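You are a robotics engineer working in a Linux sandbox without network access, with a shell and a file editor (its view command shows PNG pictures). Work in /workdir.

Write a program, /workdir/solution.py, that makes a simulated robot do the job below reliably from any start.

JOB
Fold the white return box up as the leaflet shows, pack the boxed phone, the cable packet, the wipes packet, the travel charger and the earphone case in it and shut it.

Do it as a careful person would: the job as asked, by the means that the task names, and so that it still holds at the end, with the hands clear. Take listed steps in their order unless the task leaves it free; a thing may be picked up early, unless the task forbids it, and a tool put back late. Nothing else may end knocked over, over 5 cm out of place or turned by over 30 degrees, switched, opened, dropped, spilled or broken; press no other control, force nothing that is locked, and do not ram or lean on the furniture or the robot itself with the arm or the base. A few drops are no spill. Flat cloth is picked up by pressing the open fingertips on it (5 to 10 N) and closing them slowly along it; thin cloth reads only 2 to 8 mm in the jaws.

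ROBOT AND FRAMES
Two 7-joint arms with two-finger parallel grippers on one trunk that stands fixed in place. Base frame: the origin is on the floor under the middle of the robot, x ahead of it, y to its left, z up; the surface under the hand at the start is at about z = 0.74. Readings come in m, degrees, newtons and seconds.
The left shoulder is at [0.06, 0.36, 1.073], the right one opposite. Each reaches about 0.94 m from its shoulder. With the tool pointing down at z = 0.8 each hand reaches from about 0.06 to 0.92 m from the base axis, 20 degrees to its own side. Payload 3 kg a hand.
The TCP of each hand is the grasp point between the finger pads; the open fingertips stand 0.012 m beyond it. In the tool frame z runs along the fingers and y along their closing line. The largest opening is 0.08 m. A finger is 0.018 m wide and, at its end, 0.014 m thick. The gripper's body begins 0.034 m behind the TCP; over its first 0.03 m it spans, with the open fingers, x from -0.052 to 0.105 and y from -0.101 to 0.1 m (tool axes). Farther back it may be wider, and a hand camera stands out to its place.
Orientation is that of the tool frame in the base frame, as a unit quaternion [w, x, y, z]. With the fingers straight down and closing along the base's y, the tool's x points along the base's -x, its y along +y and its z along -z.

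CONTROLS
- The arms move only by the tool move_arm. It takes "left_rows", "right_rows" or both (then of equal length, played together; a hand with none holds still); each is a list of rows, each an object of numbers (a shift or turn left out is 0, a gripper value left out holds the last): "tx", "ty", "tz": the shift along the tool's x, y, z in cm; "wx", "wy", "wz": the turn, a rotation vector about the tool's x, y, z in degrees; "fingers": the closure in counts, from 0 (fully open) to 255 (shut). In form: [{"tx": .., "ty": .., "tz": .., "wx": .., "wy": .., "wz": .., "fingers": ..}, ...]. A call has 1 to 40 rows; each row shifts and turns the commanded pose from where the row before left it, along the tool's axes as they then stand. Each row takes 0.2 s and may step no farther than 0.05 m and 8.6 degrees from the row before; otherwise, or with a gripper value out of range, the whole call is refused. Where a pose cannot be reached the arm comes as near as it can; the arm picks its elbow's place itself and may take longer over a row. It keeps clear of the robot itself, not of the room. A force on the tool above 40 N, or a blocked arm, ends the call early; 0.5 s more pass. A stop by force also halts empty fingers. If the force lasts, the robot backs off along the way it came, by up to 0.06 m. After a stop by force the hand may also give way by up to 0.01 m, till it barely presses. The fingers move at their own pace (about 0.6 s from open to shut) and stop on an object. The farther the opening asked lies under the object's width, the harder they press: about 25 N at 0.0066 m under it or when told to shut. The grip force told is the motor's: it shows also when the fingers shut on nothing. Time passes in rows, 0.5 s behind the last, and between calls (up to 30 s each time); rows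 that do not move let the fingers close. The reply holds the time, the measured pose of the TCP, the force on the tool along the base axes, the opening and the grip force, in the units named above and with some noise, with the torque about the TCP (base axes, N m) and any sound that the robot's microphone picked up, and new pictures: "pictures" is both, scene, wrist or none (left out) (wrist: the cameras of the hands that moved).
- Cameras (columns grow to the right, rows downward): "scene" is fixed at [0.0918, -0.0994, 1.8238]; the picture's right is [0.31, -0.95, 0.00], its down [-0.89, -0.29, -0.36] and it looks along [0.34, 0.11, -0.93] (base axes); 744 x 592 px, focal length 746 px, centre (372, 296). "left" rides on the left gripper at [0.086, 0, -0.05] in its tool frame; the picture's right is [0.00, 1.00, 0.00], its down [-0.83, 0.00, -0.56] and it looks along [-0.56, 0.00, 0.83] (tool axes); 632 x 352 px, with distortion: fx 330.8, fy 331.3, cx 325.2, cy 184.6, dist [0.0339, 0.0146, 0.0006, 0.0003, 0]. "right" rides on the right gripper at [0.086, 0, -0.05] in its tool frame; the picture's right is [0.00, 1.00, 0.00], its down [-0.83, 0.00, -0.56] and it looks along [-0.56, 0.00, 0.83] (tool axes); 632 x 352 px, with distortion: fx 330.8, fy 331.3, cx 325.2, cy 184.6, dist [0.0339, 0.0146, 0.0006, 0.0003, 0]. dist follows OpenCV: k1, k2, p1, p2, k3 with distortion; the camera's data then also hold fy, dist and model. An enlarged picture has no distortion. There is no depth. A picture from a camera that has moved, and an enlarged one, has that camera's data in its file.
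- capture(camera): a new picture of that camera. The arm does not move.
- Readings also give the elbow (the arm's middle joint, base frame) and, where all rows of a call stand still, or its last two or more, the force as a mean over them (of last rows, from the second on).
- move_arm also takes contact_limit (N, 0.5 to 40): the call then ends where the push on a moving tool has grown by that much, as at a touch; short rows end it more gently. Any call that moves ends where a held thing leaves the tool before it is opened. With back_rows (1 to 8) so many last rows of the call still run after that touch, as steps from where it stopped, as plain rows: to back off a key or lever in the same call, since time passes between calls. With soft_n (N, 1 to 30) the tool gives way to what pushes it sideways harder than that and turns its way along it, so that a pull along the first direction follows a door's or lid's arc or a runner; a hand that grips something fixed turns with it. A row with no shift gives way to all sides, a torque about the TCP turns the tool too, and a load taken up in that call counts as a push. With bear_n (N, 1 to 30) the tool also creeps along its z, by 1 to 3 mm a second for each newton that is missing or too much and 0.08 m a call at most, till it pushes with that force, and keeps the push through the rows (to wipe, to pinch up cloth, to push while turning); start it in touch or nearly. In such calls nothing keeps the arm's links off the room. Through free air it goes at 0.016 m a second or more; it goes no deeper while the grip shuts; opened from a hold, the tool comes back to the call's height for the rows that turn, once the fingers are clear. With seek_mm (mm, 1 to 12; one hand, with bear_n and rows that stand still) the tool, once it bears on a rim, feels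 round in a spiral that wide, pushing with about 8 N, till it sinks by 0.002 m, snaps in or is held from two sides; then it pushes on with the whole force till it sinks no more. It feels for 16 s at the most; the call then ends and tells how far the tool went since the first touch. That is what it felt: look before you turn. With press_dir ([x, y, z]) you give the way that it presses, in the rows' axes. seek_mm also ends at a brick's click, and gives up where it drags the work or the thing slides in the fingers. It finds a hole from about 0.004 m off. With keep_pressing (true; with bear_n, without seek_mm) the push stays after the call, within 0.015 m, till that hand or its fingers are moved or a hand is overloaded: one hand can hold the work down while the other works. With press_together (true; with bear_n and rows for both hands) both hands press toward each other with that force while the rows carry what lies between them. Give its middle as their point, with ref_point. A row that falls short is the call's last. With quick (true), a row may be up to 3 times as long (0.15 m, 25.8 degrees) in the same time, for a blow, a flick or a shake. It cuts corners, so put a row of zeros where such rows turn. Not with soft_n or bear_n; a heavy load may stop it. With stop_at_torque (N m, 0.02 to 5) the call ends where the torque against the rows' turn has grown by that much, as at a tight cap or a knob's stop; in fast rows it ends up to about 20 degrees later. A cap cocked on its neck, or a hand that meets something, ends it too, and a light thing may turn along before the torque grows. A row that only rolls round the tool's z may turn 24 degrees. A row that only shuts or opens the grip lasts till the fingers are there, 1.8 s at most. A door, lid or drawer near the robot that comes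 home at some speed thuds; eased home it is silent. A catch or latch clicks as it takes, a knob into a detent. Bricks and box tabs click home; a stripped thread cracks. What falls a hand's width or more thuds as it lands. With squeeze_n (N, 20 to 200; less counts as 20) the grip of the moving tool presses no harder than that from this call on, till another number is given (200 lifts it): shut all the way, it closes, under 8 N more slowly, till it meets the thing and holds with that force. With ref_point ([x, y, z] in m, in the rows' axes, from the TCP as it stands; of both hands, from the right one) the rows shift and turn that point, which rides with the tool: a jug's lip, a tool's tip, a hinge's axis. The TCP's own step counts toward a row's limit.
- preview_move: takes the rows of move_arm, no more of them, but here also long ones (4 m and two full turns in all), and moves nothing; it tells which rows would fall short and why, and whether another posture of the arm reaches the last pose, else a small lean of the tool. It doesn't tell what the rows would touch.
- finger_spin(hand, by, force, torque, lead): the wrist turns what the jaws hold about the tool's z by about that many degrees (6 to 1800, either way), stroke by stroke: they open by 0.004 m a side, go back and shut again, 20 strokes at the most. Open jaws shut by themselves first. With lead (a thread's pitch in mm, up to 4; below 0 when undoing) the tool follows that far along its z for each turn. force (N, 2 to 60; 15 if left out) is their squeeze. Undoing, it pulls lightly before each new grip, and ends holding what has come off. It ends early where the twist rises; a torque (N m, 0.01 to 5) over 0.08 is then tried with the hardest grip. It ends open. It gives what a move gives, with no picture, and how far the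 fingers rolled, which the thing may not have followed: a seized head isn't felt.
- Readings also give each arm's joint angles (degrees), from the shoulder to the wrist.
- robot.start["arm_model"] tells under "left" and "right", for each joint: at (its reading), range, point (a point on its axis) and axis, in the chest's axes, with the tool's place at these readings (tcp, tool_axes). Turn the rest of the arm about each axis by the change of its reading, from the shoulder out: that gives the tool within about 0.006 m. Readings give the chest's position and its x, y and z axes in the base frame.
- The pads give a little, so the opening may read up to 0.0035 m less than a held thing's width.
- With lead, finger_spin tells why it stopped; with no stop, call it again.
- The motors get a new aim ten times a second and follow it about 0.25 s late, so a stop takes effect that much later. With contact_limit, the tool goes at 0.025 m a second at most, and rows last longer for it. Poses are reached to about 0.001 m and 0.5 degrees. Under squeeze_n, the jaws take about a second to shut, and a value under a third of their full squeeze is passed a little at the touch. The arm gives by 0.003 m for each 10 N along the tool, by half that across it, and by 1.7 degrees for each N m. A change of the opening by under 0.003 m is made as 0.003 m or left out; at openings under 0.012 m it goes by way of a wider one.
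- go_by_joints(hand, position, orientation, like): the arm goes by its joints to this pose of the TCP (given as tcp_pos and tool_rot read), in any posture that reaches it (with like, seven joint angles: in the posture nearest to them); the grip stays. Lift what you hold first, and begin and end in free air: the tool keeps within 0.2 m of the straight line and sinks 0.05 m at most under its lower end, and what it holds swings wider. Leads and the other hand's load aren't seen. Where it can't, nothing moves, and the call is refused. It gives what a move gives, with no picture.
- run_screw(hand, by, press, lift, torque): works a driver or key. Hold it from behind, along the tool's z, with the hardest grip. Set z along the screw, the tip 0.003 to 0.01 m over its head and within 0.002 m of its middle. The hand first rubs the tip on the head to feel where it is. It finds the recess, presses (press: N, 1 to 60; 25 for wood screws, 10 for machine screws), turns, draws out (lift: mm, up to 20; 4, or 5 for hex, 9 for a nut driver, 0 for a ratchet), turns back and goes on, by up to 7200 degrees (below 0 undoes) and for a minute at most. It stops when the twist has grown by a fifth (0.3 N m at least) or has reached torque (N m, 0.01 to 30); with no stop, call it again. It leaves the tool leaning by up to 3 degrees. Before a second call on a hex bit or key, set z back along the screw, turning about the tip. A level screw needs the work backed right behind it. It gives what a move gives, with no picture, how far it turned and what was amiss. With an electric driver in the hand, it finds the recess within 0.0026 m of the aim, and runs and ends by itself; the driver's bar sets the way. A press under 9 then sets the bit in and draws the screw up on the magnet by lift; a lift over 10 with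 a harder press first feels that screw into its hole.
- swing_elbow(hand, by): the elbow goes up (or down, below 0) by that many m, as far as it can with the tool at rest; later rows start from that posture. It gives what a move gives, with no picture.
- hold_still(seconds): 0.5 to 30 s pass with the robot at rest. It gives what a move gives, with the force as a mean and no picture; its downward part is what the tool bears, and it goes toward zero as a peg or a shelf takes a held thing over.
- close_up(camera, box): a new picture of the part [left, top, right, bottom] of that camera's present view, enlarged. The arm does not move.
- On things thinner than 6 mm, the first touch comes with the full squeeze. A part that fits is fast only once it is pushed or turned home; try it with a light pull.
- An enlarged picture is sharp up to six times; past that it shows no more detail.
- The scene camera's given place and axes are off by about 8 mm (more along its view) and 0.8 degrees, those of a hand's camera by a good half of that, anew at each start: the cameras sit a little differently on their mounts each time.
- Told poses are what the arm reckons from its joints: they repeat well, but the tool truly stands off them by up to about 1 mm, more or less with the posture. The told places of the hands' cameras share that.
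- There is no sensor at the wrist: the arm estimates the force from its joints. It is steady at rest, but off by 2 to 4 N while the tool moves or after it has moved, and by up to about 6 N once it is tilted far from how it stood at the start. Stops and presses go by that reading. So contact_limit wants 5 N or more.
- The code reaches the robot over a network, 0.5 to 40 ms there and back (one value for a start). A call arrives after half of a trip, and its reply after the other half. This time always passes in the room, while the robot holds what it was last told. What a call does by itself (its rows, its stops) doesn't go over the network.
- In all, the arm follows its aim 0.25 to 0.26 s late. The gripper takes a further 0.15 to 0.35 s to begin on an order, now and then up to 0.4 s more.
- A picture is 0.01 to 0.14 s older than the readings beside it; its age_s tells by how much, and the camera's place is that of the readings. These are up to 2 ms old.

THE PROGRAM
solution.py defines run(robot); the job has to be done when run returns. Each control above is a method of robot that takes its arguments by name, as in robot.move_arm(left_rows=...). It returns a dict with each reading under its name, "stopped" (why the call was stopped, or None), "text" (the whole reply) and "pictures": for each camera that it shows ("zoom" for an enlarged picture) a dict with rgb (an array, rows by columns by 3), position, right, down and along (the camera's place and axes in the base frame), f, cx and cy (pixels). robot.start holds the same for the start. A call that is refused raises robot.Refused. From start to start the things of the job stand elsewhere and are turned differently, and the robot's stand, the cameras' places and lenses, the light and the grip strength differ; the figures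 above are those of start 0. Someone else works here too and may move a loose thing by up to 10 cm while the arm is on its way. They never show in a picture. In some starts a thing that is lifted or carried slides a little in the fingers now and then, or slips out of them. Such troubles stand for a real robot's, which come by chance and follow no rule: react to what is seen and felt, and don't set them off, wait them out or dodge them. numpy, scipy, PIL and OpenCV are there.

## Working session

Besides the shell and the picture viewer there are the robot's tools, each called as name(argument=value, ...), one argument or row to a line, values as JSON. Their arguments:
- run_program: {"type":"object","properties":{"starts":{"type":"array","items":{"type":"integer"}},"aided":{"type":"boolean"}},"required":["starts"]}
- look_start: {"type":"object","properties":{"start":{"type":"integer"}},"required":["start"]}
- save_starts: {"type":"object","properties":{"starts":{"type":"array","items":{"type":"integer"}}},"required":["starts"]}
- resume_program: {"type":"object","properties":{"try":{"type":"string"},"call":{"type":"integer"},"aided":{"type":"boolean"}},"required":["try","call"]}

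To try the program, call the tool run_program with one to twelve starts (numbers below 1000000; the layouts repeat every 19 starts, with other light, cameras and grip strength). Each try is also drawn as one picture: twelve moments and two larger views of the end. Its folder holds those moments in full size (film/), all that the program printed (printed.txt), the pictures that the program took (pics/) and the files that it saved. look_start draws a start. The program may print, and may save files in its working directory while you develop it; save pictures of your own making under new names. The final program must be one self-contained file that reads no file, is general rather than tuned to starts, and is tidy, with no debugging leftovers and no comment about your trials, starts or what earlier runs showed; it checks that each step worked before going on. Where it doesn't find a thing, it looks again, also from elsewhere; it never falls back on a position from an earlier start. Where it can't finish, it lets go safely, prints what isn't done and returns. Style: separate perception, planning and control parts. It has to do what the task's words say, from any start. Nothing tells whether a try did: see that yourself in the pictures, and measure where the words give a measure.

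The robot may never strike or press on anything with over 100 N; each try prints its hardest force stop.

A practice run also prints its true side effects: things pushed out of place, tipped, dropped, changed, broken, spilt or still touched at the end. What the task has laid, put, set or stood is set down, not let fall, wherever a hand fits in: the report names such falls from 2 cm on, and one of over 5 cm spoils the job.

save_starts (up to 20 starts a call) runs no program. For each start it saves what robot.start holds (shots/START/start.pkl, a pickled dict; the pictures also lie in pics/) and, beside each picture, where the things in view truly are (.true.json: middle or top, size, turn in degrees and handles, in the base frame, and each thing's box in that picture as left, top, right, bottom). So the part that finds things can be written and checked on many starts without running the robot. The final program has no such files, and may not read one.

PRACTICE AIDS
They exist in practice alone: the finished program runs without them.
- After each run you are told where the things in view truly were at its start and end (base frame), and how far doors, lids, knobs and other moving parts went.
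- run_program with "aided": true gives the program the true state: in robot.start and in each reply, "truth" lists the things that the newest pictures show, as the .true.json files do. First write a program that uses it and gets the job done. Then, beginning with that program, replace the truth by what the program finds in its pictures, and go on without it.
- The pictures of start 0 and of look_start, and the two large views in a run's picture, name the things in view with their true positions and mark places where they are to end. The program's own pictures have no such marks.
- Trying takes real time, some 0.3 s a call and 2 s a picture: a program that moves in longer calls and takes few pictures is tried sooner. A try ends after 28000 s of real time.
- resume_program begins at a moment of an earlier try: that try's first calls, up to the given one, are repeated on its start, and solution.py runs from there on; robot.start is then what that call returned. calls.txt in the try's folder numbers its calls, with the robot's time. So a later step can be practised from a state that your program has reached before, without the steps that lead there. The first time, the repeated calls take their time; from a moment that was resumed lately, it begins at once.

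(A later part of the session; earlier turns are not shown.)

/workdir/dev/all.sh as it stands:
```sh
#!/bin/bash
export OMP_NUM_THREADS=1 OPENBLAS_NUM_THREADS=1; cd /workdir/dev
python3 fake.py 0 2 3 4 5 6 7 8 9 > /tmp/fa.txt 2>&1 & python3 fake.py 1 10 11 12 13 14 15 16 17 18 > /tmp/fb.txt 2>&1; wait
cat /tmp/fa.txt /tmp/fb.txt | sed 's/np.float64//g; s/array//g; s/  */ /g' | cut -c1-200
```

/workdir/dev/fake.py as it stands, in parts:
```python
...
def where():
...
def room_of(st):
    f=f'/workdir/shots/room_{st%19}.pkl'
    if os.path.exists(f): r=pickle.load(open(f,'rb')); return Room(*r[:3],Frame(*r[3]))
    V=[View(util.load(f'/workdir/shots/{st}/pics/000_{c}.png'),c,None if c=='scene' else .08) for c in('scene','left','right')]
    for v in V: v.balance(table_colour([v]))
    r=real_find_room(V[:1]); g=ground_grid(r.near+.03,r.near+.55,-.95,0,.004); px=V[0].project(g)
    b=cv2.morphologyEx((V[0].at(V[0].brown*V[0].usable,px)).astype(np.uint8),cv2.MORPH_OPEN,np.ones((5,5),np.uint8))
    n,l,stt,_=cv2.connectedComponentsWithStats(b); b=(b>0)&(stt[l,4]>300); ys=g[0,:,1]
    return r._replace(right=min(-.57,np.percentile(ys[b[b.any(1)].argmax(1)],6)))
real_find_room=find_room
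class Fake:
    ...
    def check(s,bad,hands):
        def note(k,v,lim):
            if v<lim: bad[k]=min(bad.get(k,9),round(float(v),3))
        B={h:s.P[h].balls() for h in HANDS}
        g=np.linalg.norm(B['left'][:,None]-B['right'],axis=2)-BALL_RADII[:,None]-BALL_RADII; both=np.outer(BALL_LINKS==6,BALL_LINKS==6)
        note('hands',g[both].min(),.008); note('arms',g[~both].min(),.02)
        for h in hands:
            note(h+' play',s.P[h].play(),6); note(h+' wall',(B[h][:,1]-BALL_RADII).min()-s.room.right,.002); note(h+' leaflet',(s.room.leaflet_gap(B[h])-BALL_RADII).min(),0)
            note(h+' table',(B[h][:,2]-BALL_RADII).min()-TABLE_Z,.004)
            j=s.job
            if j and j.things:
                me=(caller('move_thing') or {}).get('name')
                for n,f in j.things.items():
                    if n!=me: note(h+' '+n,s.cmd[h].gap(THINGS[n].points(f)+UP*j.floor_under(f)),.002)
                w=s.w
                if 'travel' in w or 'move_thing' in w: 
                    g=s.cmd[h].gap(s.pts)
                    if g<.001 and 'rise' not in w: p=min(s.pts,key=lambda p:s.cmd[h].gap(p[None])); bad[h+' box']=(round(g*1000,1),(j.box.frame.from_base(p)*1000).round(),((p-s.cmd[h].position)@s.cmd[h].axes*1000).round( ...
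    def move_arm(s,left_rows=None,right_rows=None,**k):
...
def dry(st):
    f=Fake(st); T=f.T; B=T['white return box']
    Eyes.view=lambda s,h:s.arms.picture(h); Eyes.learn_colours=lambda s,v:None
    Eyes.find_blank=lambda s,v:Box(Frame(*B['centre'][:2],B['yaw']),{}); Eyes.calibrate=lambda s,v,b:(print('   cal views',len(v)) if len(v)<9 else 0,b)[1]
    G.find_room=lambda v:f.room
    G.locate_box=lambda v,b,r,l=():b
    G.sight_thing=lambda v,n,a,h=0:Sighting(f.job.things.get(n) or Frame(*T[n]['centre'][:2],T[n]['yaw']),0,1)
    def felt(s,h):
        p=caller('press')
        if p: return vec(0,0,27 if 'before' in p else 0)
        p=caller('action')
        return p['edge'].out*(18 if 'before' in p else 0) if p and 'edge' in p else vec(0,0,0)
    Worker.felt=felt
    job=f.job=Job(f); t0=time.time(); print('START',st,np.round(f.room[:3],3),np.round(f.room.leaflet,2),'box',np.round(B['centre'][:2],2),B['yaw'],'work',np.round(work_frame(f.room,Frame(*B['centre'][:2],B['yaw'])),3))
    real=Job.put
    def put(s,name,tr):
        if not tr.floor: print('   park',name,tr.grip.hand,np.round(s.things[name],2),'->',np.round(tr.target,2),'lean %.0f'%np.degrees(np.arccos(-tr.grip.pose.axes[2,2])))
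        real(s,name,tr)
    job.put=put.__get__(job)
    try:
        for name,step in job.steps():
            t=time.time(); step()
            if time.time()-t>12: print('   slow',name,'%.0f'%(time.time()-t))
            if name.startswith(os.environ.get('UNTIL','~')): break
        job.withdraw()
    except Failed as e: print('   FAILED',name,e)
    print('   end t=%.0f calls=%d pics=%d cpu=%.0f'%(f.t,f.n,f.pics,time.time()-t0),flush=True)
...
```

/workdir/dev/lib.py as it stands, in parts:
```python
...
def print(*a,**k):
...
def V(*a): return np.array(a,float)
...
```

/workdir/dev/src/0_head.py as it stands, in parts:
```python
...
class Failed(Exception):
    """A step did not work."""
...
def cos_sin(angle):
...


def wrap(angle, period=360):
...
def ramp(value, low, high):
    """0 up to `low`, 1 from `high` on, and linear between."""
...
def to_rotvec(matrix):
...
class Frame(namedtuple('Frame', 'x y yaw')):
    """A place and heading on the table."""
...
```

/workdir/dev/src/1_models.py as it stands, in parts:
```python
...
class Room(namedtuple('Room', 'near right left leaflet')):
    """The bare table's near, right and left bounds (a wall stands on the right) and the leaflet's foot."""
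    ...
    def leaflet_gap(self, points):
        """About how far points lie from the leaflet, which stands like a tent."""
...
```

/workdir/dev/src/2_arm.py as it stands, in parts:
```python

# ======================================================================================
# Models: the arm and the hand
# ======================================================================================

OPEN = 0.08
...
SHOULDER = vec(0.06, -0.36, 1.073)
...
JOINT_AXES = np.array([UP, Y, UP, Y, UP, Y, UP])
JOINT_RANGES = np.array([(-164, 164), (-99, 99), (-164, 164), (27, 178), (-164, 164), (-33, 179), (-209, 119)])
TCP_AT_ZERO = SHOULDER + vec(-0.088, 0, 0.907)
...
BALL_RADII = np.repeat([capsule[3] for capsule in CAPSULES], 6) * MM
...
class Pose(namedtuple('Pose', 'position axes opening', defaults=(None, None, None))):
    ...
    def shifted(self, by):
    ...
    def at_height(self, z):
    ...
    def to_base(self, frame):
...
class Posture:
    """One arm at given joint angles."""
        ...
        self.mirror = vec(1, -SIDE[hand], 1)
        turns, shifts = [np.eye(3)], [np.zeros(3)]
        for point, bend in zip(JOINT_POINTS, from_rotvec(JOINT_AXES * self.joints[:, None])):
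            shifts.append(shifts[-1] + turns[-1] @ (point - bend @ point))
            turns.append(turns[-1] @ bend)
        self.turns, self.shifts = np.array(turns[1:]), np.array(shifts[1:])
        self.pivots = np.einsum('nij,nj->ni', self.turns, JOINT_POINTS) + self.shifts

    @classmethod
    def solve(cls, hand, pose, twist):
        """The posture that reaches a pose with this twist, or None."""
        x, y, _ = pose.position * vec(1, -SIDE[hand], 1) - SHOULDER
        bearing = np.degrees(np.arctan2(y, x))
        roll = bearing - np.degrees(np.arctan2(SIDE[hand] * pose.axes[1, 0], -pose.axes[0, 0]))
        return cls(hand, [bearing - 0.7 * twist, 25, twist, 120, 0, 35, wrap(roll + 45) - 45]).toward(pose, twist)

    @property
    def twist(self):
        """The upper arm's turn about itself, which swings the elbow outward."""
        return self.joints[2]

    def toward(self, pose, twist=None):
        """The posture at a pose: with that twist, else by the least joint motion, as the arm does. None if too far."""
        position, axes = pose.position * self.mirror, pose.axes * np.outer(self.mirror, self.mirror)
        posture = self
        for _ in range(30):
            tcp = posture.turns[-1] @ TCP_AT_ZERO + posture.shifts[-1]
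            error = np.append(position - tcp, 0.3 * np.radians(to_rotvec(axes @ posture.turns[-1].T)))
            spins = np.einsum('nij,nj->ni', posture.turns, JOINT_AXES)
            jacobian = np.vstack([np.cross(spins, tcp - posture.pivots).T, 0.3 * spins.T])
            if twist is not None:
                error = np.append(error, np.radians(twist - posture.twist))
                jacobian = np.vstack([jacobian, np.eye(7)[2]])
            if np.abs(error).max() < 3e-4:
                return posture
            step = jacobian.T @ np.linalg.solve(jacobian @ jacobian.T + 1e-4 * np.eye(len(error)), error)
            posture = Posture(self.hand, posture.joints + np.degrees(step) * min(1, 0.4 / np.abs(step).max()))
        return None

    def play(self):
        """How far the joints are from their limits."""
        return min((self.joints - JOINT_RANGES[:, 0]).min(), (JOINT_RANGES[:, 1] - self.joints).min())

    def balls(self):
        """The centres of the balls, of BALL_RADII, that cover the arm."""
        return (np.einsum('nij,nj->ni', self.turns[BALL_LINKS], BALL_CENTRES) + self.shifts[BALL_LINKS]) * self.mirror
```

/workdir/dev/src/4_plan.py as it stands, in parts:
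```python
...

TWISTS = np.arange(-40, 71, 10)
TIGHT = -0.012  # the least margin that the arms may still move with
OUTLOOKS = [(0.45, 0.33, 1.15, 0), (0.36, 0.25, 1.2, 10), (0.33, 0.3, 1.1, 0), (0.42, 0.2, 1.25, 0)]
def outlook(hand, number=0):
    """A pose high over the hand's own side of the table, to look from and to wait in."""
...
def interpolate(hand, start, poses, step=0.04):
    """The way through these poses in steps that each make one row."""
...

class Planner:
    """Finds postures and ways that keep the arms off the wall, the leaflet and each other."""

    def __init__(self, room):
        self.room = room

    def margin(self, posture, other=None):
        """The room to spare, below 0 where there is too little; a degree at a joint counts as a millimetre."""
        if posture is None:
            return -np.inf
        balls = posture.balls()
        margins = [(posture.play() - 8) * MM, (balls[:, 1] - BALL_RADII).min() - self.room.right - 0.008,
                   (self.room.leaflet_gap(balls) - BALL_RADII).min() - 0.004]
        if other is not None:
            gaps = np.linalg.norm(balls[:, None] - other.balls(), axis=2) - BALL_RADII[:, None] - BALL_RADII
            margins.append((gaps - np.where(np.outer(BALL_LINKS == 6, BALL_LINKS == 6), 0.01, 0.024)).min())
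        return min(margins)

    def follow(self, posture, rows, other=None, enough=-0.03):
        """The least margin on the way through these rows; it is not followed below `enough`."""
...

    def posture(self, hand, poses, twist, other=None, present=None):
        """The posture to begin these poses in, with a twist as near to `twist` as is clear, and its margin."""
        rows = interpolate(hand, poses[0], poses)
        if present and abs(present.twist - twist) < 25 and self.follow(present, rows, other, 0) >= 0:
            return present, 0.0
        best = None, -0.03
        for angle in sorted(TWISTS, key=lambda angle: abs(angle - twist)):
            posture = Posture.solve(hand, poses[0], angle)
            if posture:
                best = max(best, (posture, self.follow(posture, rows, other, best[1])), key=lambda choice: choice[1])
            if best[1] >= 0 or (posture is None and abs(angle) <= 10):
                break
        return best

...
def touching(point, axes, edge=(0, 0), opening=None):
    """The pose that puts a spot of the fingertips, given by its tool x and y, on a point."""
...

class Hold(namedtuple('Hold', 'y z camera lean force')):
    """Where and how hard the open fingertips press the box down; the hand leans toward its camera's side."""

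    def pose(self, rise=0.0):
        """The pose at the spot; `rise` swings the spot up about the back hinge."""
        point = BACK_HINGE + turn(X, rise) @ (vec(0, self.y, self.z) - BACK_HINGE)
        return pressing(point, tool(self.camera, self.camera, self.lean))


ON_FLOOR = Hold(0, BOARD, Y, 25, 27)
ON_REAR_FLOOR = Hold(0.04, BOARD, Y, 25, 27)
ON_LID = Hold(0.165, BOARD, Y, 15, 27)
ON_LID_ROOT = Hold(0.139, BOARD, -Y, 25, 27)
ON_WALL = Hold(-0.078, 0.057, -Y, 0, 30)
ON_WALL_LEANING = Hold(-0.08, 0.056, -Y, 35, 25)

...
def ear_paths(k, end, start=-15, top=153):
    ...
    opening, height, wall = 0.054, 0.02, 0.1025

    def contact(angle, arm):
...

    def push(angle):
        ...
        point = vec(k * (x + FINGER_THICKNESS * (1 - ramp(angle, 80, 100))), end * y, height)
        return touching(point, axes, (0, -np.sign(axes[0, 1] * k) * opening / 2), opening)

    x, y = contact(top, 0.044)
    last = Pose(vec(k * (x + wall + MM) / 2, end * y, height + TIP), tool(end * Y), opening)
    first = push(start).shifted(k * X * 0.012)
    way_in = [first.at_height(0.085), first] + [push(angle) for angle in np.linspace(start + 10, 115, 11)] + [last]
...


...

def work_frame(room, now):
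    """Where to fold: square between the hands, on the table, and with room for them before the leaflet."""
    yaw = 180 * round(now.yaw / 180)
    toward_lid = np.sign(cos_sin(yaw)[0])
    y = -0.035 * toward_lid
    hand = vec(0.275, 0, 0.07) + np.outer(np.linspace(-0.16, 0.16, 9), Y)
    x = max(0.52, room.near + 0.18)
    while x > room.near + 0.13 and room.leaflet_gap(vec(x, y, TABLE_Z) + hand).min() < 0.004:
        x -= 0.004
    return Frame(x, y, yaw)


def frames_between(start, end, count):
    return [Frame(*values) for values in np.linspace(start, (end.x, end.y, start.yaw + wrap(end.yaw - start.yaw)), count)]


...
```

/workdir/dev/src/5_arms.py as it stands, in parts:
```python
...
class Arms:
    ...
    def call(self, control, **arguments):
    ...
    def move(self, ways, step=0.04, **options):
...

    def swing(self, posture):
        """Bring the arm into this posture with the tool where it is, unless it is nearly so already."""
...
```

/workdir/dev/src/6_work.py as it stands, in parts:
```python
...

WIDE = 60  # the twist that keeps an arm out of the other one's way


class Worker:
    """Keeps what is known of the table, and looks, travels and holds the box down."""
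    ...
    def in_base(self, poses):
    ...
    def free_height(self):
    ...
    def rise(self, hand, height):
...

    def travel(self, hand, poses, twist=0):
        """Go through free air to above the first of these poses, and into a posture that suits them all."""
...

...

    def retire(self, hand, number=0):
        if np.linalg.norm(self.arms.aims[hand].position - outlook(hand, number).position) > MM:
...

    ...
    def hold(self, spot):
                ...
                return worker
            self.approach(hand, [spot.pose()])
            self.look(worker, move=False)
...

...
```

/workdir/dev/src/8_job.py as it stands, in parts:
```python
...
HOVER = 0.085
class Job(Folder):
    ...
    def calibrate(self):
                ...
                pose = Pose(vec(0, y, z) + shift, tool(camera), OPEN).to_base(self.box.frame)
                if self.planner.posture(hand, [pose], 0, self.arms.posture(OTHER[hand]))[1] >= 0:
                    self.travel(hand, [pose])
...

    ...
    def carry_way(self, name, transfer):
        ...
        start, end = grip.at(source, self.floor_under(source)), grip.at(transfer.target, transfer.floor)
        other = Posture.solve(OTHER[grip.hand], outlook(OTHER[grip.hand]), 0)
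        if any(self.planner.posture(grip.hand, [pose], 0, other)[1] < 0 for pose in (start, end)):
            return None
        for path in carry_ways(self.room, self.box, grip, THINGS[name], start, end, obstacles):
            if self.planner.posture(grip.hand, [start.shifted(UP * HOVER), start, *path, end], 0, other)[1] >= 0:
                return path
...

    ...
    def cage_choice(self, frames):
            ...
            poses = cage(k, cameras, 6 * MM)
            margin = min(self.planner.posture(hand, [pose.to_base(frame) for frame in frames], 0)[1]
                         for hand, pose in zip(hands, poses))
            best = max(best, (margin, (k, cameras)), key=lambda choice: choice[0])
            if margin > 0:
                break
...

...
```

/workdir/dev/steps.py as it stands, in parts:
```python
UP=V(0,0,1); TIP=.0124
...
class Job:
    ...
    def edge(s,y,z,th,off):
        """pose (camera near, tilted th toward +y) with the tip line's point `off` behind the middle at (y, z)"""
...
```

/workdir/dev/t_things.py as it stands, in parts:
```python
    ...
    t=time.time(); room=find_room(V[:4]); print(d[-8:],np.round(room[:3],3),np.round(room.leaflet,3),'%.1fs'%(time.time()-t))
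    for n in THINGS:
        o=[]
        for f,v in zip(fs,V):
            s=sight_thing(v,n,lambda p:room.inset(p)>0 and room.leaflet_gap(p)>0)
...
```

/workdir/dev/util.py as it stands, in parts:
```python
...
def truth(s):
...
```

```bash
cd /workdir/dev; python3 - <<'EOF'
s=open('src/2_arm.py').read()
i=s.index('    @classmethod\n    def solve'); j=s.index('    def play(self)')
s=s[:i]+'''    @classmethod
    def solve(cls, hand, pose):
        """A plain posture that reaches a pose, or None."""
        x, y, _ = pose.position * vec(1, -SIDE[hand], 1) - SHOULDER
        bearing = np.degrees(np.arctan2(y, x))
        roll = bearing - np.degrees(np.arctan2(SIDE[hand] * pose.axes[1, 0], -pose.axes[0, 0]))
        return cls(hand, [bearing, 15, 0, 120, 0, 45, wrap(roll + 45) - 45]).toward(pose)

    @property
    def twist(self):
        """The upper arm's turn about itself, which swings the elbow outward."""
        return self.joints[2]

    @property
    def tcp(self):
        return self.turns[-1] @ TCP_AT_ZERO + self.shifts[-1]

    def jacobian(self):
        spins = np.einsum('nij,nj->ni', self.turns, JOINT_AXES)
        return np.vstack([np.cross(spins, self.tcp - self.pivots).T, 0.3 * spins.T])

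    def self_motion(self):
        """The way in which the joints can turn with the tool at rest."""
        return np.linalg.svd(self.jacobian())[2][-1]

    def toward(self, pose):
        """The posture that the least joint motion leads to at a pose, as in the arm itself; None if it is too far."""
        position, axes = pose.position * self.mirror, pose.axes * np.outer(self.mirror, self.mirror)
        posture = self
        for _ in range(25):
            error = np.append(position - posture.tcp, 0.3 * np.radians(to_rotvec(axes @ posture.turns[-1].T)))
            if np.abs(error).max() < 3e-4:
                return posture
            jacobian = posture.jacobian()
            step = jacobian.T @ np.linalg.solve(jacobian @ jacobian.T + 1e-4 * np.eye(6), error)
            posture = Posture(self.hand, posture.joints + np.degrees(step) * min(1, 0.4 / np.abs(step).max()))
        return None

'''+s[j:]
s=s.replace("JOINT_RANGES = np.array([(-164, 164), (-99, 99), (-164, 164), (27, 178),","# The third and fourth ranges are cut short of where the shoulder and the elbow lose a freedom.\nJOINT_RANGES = np.array([(-164, 164), (-99, 99), (-84, 84), (27, 176),")
open('src/2_arm.py','w').write(s)

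s=open('src/4_plan.py').read()
s=s.replace("TWISTS = np.arange(-40, 71, 10)\n","")
s=s.replace("(posture.play() - 8) * MM","(posture.play() - 8) * 2 * MM").replace("a degree at a joint counts as a millimetre","a degree at a joint counts as 2 mm").replace("- BALL_RADII).min() - 0.004]","- BALL_RADII).min()]")
i=s.index('    def posture(self'); j=s.index('\n\n# ======================================================================================\n# Planning: the folds')
s=s[:i]+'''    def swings(self, posture, pose, other):
        """Chains of postures that lead from this one, with the tool at rest at `pose`, as far as they are clear."""
        least, chains = min(0, self.margin(posture, other)) - 4 * MM, [[posture]]
        for sign in (1, -1):
            chain, onward = [posture], sign * posture.self_motion()
            while len(chain) < 20:
                motion = chain[-1].self_motion()
                onward = motion * np.sign(motion @ onward)
                chain = chain + [Posture(posture.hand, chain[-1].joints + 12 * onward).toward(pose)]
                if self.margin(chain[-1], other) < least:
                    break
                chains.append(chain)
        return chains

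    def choose(self, posture, ways, other, twist, leeway=10):
        """One of the ways, which all begin at the posture's pose, and the swing that gets the arm ready for it.

        The first clear choice is taken; swings that end near `twist` come first, and none at all within `leeway`.
        """
        rows = [interpolate(posture.hand, poses[0], poses) for poses in ways]
        needed, best = min(0, self.margin(posture, other) - 2 * MM) * (len(ways) > 1), Choice(None, None, -0.05)
        for chain in sorted(self.swings(posture, ways[0][0], other),
                            key=lambda chain: abs(chain[-1].twist - twist) + len(chain) / 2 - leeway * (len(chain) == 1)):
            for poses, steps in zip(ways, rows):
                margin = self.follow(chain[-1], steps, other, best.margin + MM)
                if margin >= needed:
                    return Choice(poses, chain, max(margin, 0))
                if margin > best.margin + MM:
                    best = Choice(poses, chain, margin)
        return best

    def room_for(self, hand, poses, other=None):
        """The margin that the arm could keep through these poses."""
        posture = Posture.solve(hand, poses[0])
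        return self.choose(posture, [poses], other, 0).margin if posture else -np.inf

    def detours(self, start, end):
        """Ways from one pose to another: straight, and round the leaflet's foot."""
        x = min(start.position[0], end.position[0], self.room.leaflet.x - 0.16)
        return [[start, end], [start, *(pose.shifted(X * (x - pose.position[0])) for pose in (start, end)), end]]
'''+s[j:]
s=s.replace('class Planner:','''Choice = namedtuple('Choice', 'poses swing margin')


class Planner:''')
s=s.replace('''        return touching(point, axes, (0, -np.sign(axes[0, 1] * k) * opening / 2), opening)

    x, y = contact(top''','''        width = opening - 0.034 * (1 - ramp(angle, 0, 50))
        return touching(point, axes, (0, -np.sign(axes[0, 1] * k) * width / 2), width)

    x, y = contact(top''').replace("push(start).shifted(k * X * 0.012)","push(start).shifted(k * X * 0.008)")
i=s.index('def work_frame'); j=s.index('def frames_between')
s=s[:i]+'''def work_frame(room, now):
    """Where to fold: square between the hands, with room for them before the leaflet.

    The near panels' edges either lie well on the table or stand well over its edge.
    """
    yaw = 180 * round(now.yaw / 180)
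    y = -0.035 * np.sign(cos_sin(yaw)[0])
    hand = vec(0, y, TABLE_Z + 0.045) + np.outer(np.linspace(-0.15, 0.15, 9), Y)
    xs = [x for x in np.arange(room.near + 0.168, 0.61, 0.003) if room.leaflet_gap(hand + X * (x + 0.255)).min() > 0.002]
    return Frame(min(xs, key=lambda x: abs(x - max(0.53, room.near + 0.185)), default=room.near + 0.132), y, yaw)


'''+s[j:]
open('src/4_plan.py','w').write(s)

s=open('src/5_arms.py').read()
i=s.index('    def swing(self')
s=s[:i]+'''    def swing(self, chain):
        """Take the arm through a chain of postures, with the tool at rest; this also makes its aim exact again."""
        hand = chain[0].hand
        aim = self.aims[hand]
        quaternion = np.roll(Rotation.from_matrix(aim.axes).as_quat(), 1)
        for posture in chain[:0:-5][::-1] or chain[:hand in self.adrift]:
            reply = self.call('go_by_joints', hand=hand, position=aim.position.tolist(),
                              orientation=quaternion.tolist(), like=posture.joints.tolist())
            if reply['stopped']:
                self.aims[hand] = self.pose(hand)
                raise Failed('the %s arm stopped: %s' % (hand, reply['stopped']))
        self.adrift.discard(hand)
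'''
open('src/5_arms.py','w').write(s)

s=open('src/6_work.py').read()
i=s.index('    def travel(self'); j=s.index('    def retire(self')
s=s[:i]+'''    def get_ready(self, hand, ways, twist, leeway=10):
        """Swing the elbow so that the arm stays clear along one of these ways, which is returned."""
        choice = self.planner.choose(self.arms.posture(hand), ways, self.arms.posture(OTHER[hand]), twist, leeway)
        if choice.margin < TIGHT:
            raise Failed('the %s arm has no room there' % hand)
        self.arms.swing(choice.swing)
        return choice.poses

    def travel(self, hand, poses, twist=0):
        """Go through free air to above the first of these poses, and into a posture that suits them all."""
        height = max(self.free_height(), TABLE_Z + 0.09)
        above = poses[0].at_height(max(height, poses[0].position[2]))
        self.rise(hand, height)
        ways = self.planner.detours(self.arms.aims[hand], above)
        self.arms.move({hand: self.get_ready(hand, ways, min(twist, 25), 25)[1:]})
        self.get_ready(hand, [[above, *poses]], twist)

    def approach(self, hand, poses, twist=30):
        """Travel to above the first of these poses in the box frame."""
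        self.travel(hand, self.in_base([pose for pose in poses if pose.position is not None]), twist)

'''+s[j:]
s=s.replace("WIDE = 60  # the twist that keeps an arm out of the other one's way\n\n\n","").replace("self.approach(hand, [spot.pose()])","self.approach(hand, [spot.pose()], spot.twist)")
open('src/6_work.py','w').write(s)
s=open('src/4_plan.py').read()
s=s.replace("'y z camera lean force'","'y z camera lean force twist'").replace("BOARD, Y, 25, 27)","BOARD, Y, 25, 27, 55)").replace("Y, 15, 27)","Y, 15, 27, 40)").replace("-Y, 25, 27)","-Y, 25, 27, 55)").replace("-Y, 0, 30)","-Y, 0, 30, 45)").replace("-Y, 35, 25)","-Y, 35, 25, 30)")
open('src/4_plan.py','w').write(s)
s=open('src/8_job.py').read()
s=s.replace("self.planner.posture(hand, [pose], 0, self.arms.posture(OTHER[hand]))[1]","self.planner.room_for(hand, [pose], self.arms.posture(OTHER[hand]))")
s=s.replace("self.planner.posture(grip.hand, [pose], 0, other)[1]","self.planner.room_for(grip.hand, [pose], other)")
s=s.replace("self.planner.posture(grip.hand, [start.shifted(UP * HOVER), start, *path, end], 0, other)[1]","self.planner.room_for(grip.hand, [start.shifted(UP * HOVER), start, *path, end], other)")
s=s.replace("self.planner.posture(hand, [pose.to_base(frame) for frame in frames], 0)[1]","self.planner.room_for(hand, [pose.to_base(frame) for frame in frames])").replace("outlook(OTHER[grip.hand]), 0)","outlook(OTHER[grip.hand]))").replace("if margin > 0:","if margin >= 0:")
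open('src/8_job.py','w').write(s)
s=open('fake.py').read()
s=s.replace("    job=f.job=Job(f);","    for n in THINGS:\n        if n not in T: T[n]=[t for a in(st+19,st+38) if os.path.exists(f'/workdir/shots/{a}') for k,t in util.truth(a).items() if k==n][0] if 0 else {'centre':[.42,.3,0],'yaw':0}\n    job=f.job=Job(f);")
s=s.replace("    r=real_find_room(V[:1]);","    if st==1: return Room(.33,-.68,.454,Frame(.8,-.05,0))\n    r=real_find_room(V[:1]);")
s=s.replace("if g<.001 and","if g<-.001 and").replace("s.P[h].play(),6)","s.P[h].play(),4)")
s=s.replace("    try:\n        for name,step","    G.print=lambda *a:(_ for _ in()).throw(RuntimeError(*a,where()))\n    try:\n        for name,step").replace("except Failed as e: print(","except (Failed,RuntimeError) as e: sys.stdout.write(' '.join(map(str,(").replace("'   FAILED',name,e)","'   FAILED',name,e,[f.name for f in traceback.extract_tb(e.__context__.__traceback__)][1:] if e.__context__ else '')))+'\\n')")
open('fake.py','w').write(s)
EOF
timeout 570 ./all.sh | head -120
```

```text
START 0 [ 0.286 -0.57 0.47 ] [0.67 0.06 0. ] box [0.46 0.03] 163.0 work [ 0.418 0.035 180. ]
 park wipes packet right [ 0.6 -0.19 23. ] -> [ 0.65 -0.28 23. ] lean 0
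 park cable packet right [ 0.34 0.26 105. ] -> [ 0.45 -0.42 105. ] lean 0
 70 place_blank>shift_blank {'left play': 2.209}
 71 place_blank>shift_blank>watch>approach>travel>get_ready>swing {'left play': 1.71}
 72 place_blank>shift_blank>watch>approach>travel>get_ready>swing {'left play': 1.71}
 139 fold_ears>action>approach>travel {'left play': 2.305}
 FAILED fold the front ears in ('Trouble folding the ear: the left arm has no room there.', 'fold_ears') 
 end t=195 calls=139 pics=31 cpu=8
START 2 [ 0.39 -0.586 0.39 ] [0.85 0.03 7. ] box [ 0.57 -0.01] 4.0 work [ 0.576 -0.035 0. ]
 park wipes packet right [ 0.61 -0.27 -14. ] -> [ 0.61 -0.32 -14. ] lean 0
 end t=687 calls=462 pics=74 cpu=10
START 3 [ 0.402 -0.594 0.41 ] [0.88 0.01 2. ] box [0.66 0.03] -175.0 work [ 0.588 0.035 -180. ]
 park travel charger right [ 0.5 -0.3 -125. ] -> [ 0.58 -0.4 -125. ] lean 0
 park cable packet left [ 0.44 0.12 137. ] -> [ 0.62 0.34 137. ] lean 0
 FAILED pack the wipes packet ('Trouble packing the wipes packet: the right arm has no room there.', 'pack') 
 end t=513 calls=354 pics=57 cpu=8
START 4 [ 0.322 -0.57 0.448] [ 0.72 0.08 -6. ] box [ 0.53 -0.01] -171.0 work [ 0.454 0.035 -180. ]
 park earphone case right [ 0.42 -0.36 107. ] -> [ 0.38 -0.4 107. ] lean 0
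 park boxed phone left [ 0.47 0.27 -12. ] -> [ 0.52 0.32 -12. ] lean 0
 377 pack>action>park>move_thing>travel>rise {'right play': 0.526}
 FAILED pack the earphone case ('Trouble packing the earphone case: the right arm has no room there.', 'pack') 
 end t=554 calls=377 pics=60 cpu=17
START 5 [ 0.458 -0.602 0.522] [ 0.95 -0.07 2. ] box [ 0.61 -0.05] 20.0 work [ 0.59 -0.035 0. ]
 FAILED pack the cable packet ('Trouble packing the cable packet: there is no way to move the cable packet.', 'pack') 
 end t=543 calls=374 pics=62 cpu=8
START 6 [ 0.394 -0.59 0.346] [ 0.84 -0.05 -8. ] box [ 0.57 -0.01] -168.0 work [ 0.58 0.035 -180. ]
 FAILED lay the flat box between the hands ('Trouble making room: there is no way to move the boxed phone.', 'place_blank>shift_blank>make_room') 
 end t=41 calls=33 pics=16 cpu=1
START 7 [ 0.378 -0.679 0.426] [ 0.83 -0. -4. ] box [ 0.62 -0.1 ] 163.0 work [ 0.564 0.035 180. ]
 park cable packet left [ 0.71 0.26 173. ] -> [ 0.66 0.31 173. ] lean 0
 park boxed phone right [ 0.52 0.27 -48. ] -> [ 0.7 -0.53 -48. ] lean 0
 end t=724 calls=479 pics=76 cpu=10
START 8 [ 0.278 -0.57 0.498] [ 0.76 -0.09 -1. ] box [ 0.5 -0.01] 177.0 work [ 0.521 0.035 180. ]
 park cable packet left [ 0.37 0.25 -161. ] -> [ 0.36 0.28 -161. ] lean 0
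 FAILED pack the earphone case ('Trouble packing the earphone case: the left arm has no room there.', 'pack') 
 end t=537 calls=367 pics=58 cpu=37
START 9 [ 0.278 -0.67 0.45 ] [ 0.75 -0.15 4. ] box [ 0.5 -0.01] -157.0 work [ 0.503 0.035 -180. ]
 park cable packet left [ 0.72 0.13 174. ] -> [ 0.64 0.3 174. ] lean 0
 FAILED pack the travel charger ('Trouble packing the travel charger: the left arm has no room there.', 'pack') 
 end t=559 calls=376 pics=61 cpu=15
START 1 [ 0.33 -0.68 0.454] [ 0.8 -0.05 0. ] box [ 0.53 -0.16] -173.0 work [ 0.531 0.035 -180. ]
 park cable packet left [ 0.66 0.11 -147. ] -> [ 0.49 0.35 -147. ] lean 0
 park boxed phone left [ 0.62 0.26 107. ] -> [ 0.67 0.35 107. ] lean 0
 FAILED pack the earphone case ('Trouble packing the earphone case: the right arm has no room there.', 'pack') 
 end t=531 calls=364 pics=60 cpu=10
START 10 [ 0.386 -0.57 0.414] [0.85 0.03 1. ] box [0.55 0. ] 167.0 work [ 0.572 0.035 180. ]
 park travel charger right [ 0.76 -0.11 34. ] -> [ 0.79 -0.28 34. ] lean 0
 end t=709 calls=467 pics=74 cpu=11
START 11 [ 0.418 -0.686 0.402] [ 0.86 -0.17 -4. ] box [ 0.62 -0.08] -176.0 work [ 0.604 0.035 -180. ]
 park cable packet left [ 0.65 0.29 -129. ] -> [ 0.64 0.32 -129. ] lean 0
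 park boxed phone left [ 0.53 0.26 130. ] -> [ 0.8 0.26 130. ] lean 0
 park wipes packet right [ 0.82 -0.41 137. ] -> [ 0.58 -0.4 137. ] lean 0
 end t=711 calls=486 pics=78 cpu=11
START 12 [ 0.282 -0.57 0.394] [ 0.74 -0.13 -8. ] box [ 0.52 -0.16] 159.0 work [ 0.507 0.035 180. ]
 park cable packet left [ 0.63 0.16 -21. ] -> [ 0.62 0.3 -21. ] lean 0
 park boxed phone left [ 0.39 0.22 -41. ] -> [ 0.78 0.22 -41. ] lean 0
 FAILED lay the flat box between the hands ('Trouble moving the flat box: the right arm has no room there.', 'place_blank') 
 end t=82 calls=59 pics=19 cpu=3
START 13 [ 0.338 -0.682 0.426] [ 0.77 -0.03 -7. ] box [ 0.56 -0.04] 166.0 work [ 0.521 0.035 180. ]
 park cable packet left [ 0.64 0.2 -168. ] -> [ 0.64 0.31 -168. ] lean 0
 end t=678 calls=459 pics=74 cpu=9
START 14 [ 0.298 -0.57 0.494] [ 0.75 -0.04 -4. ] box [ 0.55 -0.05] 170.0 work [ 0.502 0.035 180. ]
 park cable packet left [ 0.58 0.28 -122. ] -> [ 0.58 0.34 -122. ] lean 0
 park travel charger right [ 0.55 -0.46 -19. ] -> [ 0.56 -0.38 -19. ] lean 0
 end t=701 calls=477 pics=76 cpu=11
START 15 [ 0.334 -0.57 0.478] [ 0.74 0.04 -11. ] box [ 0.5 -0.05] 148.0 work [ 0.466 0.035 180. ]
 park boxed phone left [ 0.42 0.32 82. ] -> [ 0.41 0.36 82. ] lean 0
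 end t=715 calls=475 pics=74 cpu=9
START 16 [ 0.394 -0.646 0.478] [ 0.85 -0.03 -8. ] box [ 0.66 -0.03] 167.0 work [ 0.58 0.035 180. ]
 FAILED lay the flat box between the hands ('Trouble making room: the right arm has no room there.', 'place_blank>shift_blank>make_room') 
 end t=37 calls=31 pics=16 cpu=1
START 17 [ 0.374 -0.638 0.482] [ 0.77 -0.15 -4. ] box [0.54 0. ] -176.0 work [ 0.506 0.035 -180. ]
 park boxed phone left [0.68 0.25 8. ] -> [0.47 0.33 8. ] lean 0
 park wipes packet right [ 0.83 -0.43 16. ] -> [ 0.65 -0.47 16. ] lean 0
 end t=717 calls=480 pics=76 cpu=9
START 18 [ 0.45 -0.646 0.382] [ 0.9 -0.14 0. ] box [ 0.61 -0.04] 168.0 work [ 0.582 0.035 180. ]
 park boxed phone right [ 0.65 0.28 -143. ] -> [ 0.77 -0.52 -143. ] lean 30
 park travel charger right [ 0.85 -0.16 -59. ] -> [ 0.65 -0.4 -59. ] lean 15
 394 pack>action>move_thing>travel>rise {'right play': -1.271}
 395 pack>action>move_thing>travel {'right play': 2.196}
 FAILED pack the cable packet ('Trouble packing the cable packet: there is no way to move the cable packet.', 'pack') 
 end t=603 calls=409 pics=66 cpu=10
```

```bash
cd /workdir; ls; ls dev dev/src; wc -l dev/src/*
```

```text
__pycache__
dev
pics
runs
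shots
solution.py
start0
dev:
S.py
all.sh
dry.py
ex.py
fake.py
kin.py
last.sh
lib.py
mk.sh
sh.py
src
steps.py
steps_v1.py
t_cal.py
t_off.py
t_things.py
t_twist.py
t_zoom.py
util.py

dev/src:
0_head.py
1_models.py
2_arm.py
3_see.py
4_plan.py
5_arms.py
6_work.py
7_fold.py
8_job.py
  108 dev/src/0_head.py
  151 dev/src/1_models.py
  131 dev/src/2_arm.py
  383 dev/src/3_see.py
  433 dev/src/4_plan.py
   80 dev/src/5_arms.py
  175 dev/src/6_work.py
  183 dev/src/7_fold.py
  296 dev/src/8_job.py
 1940 total
```

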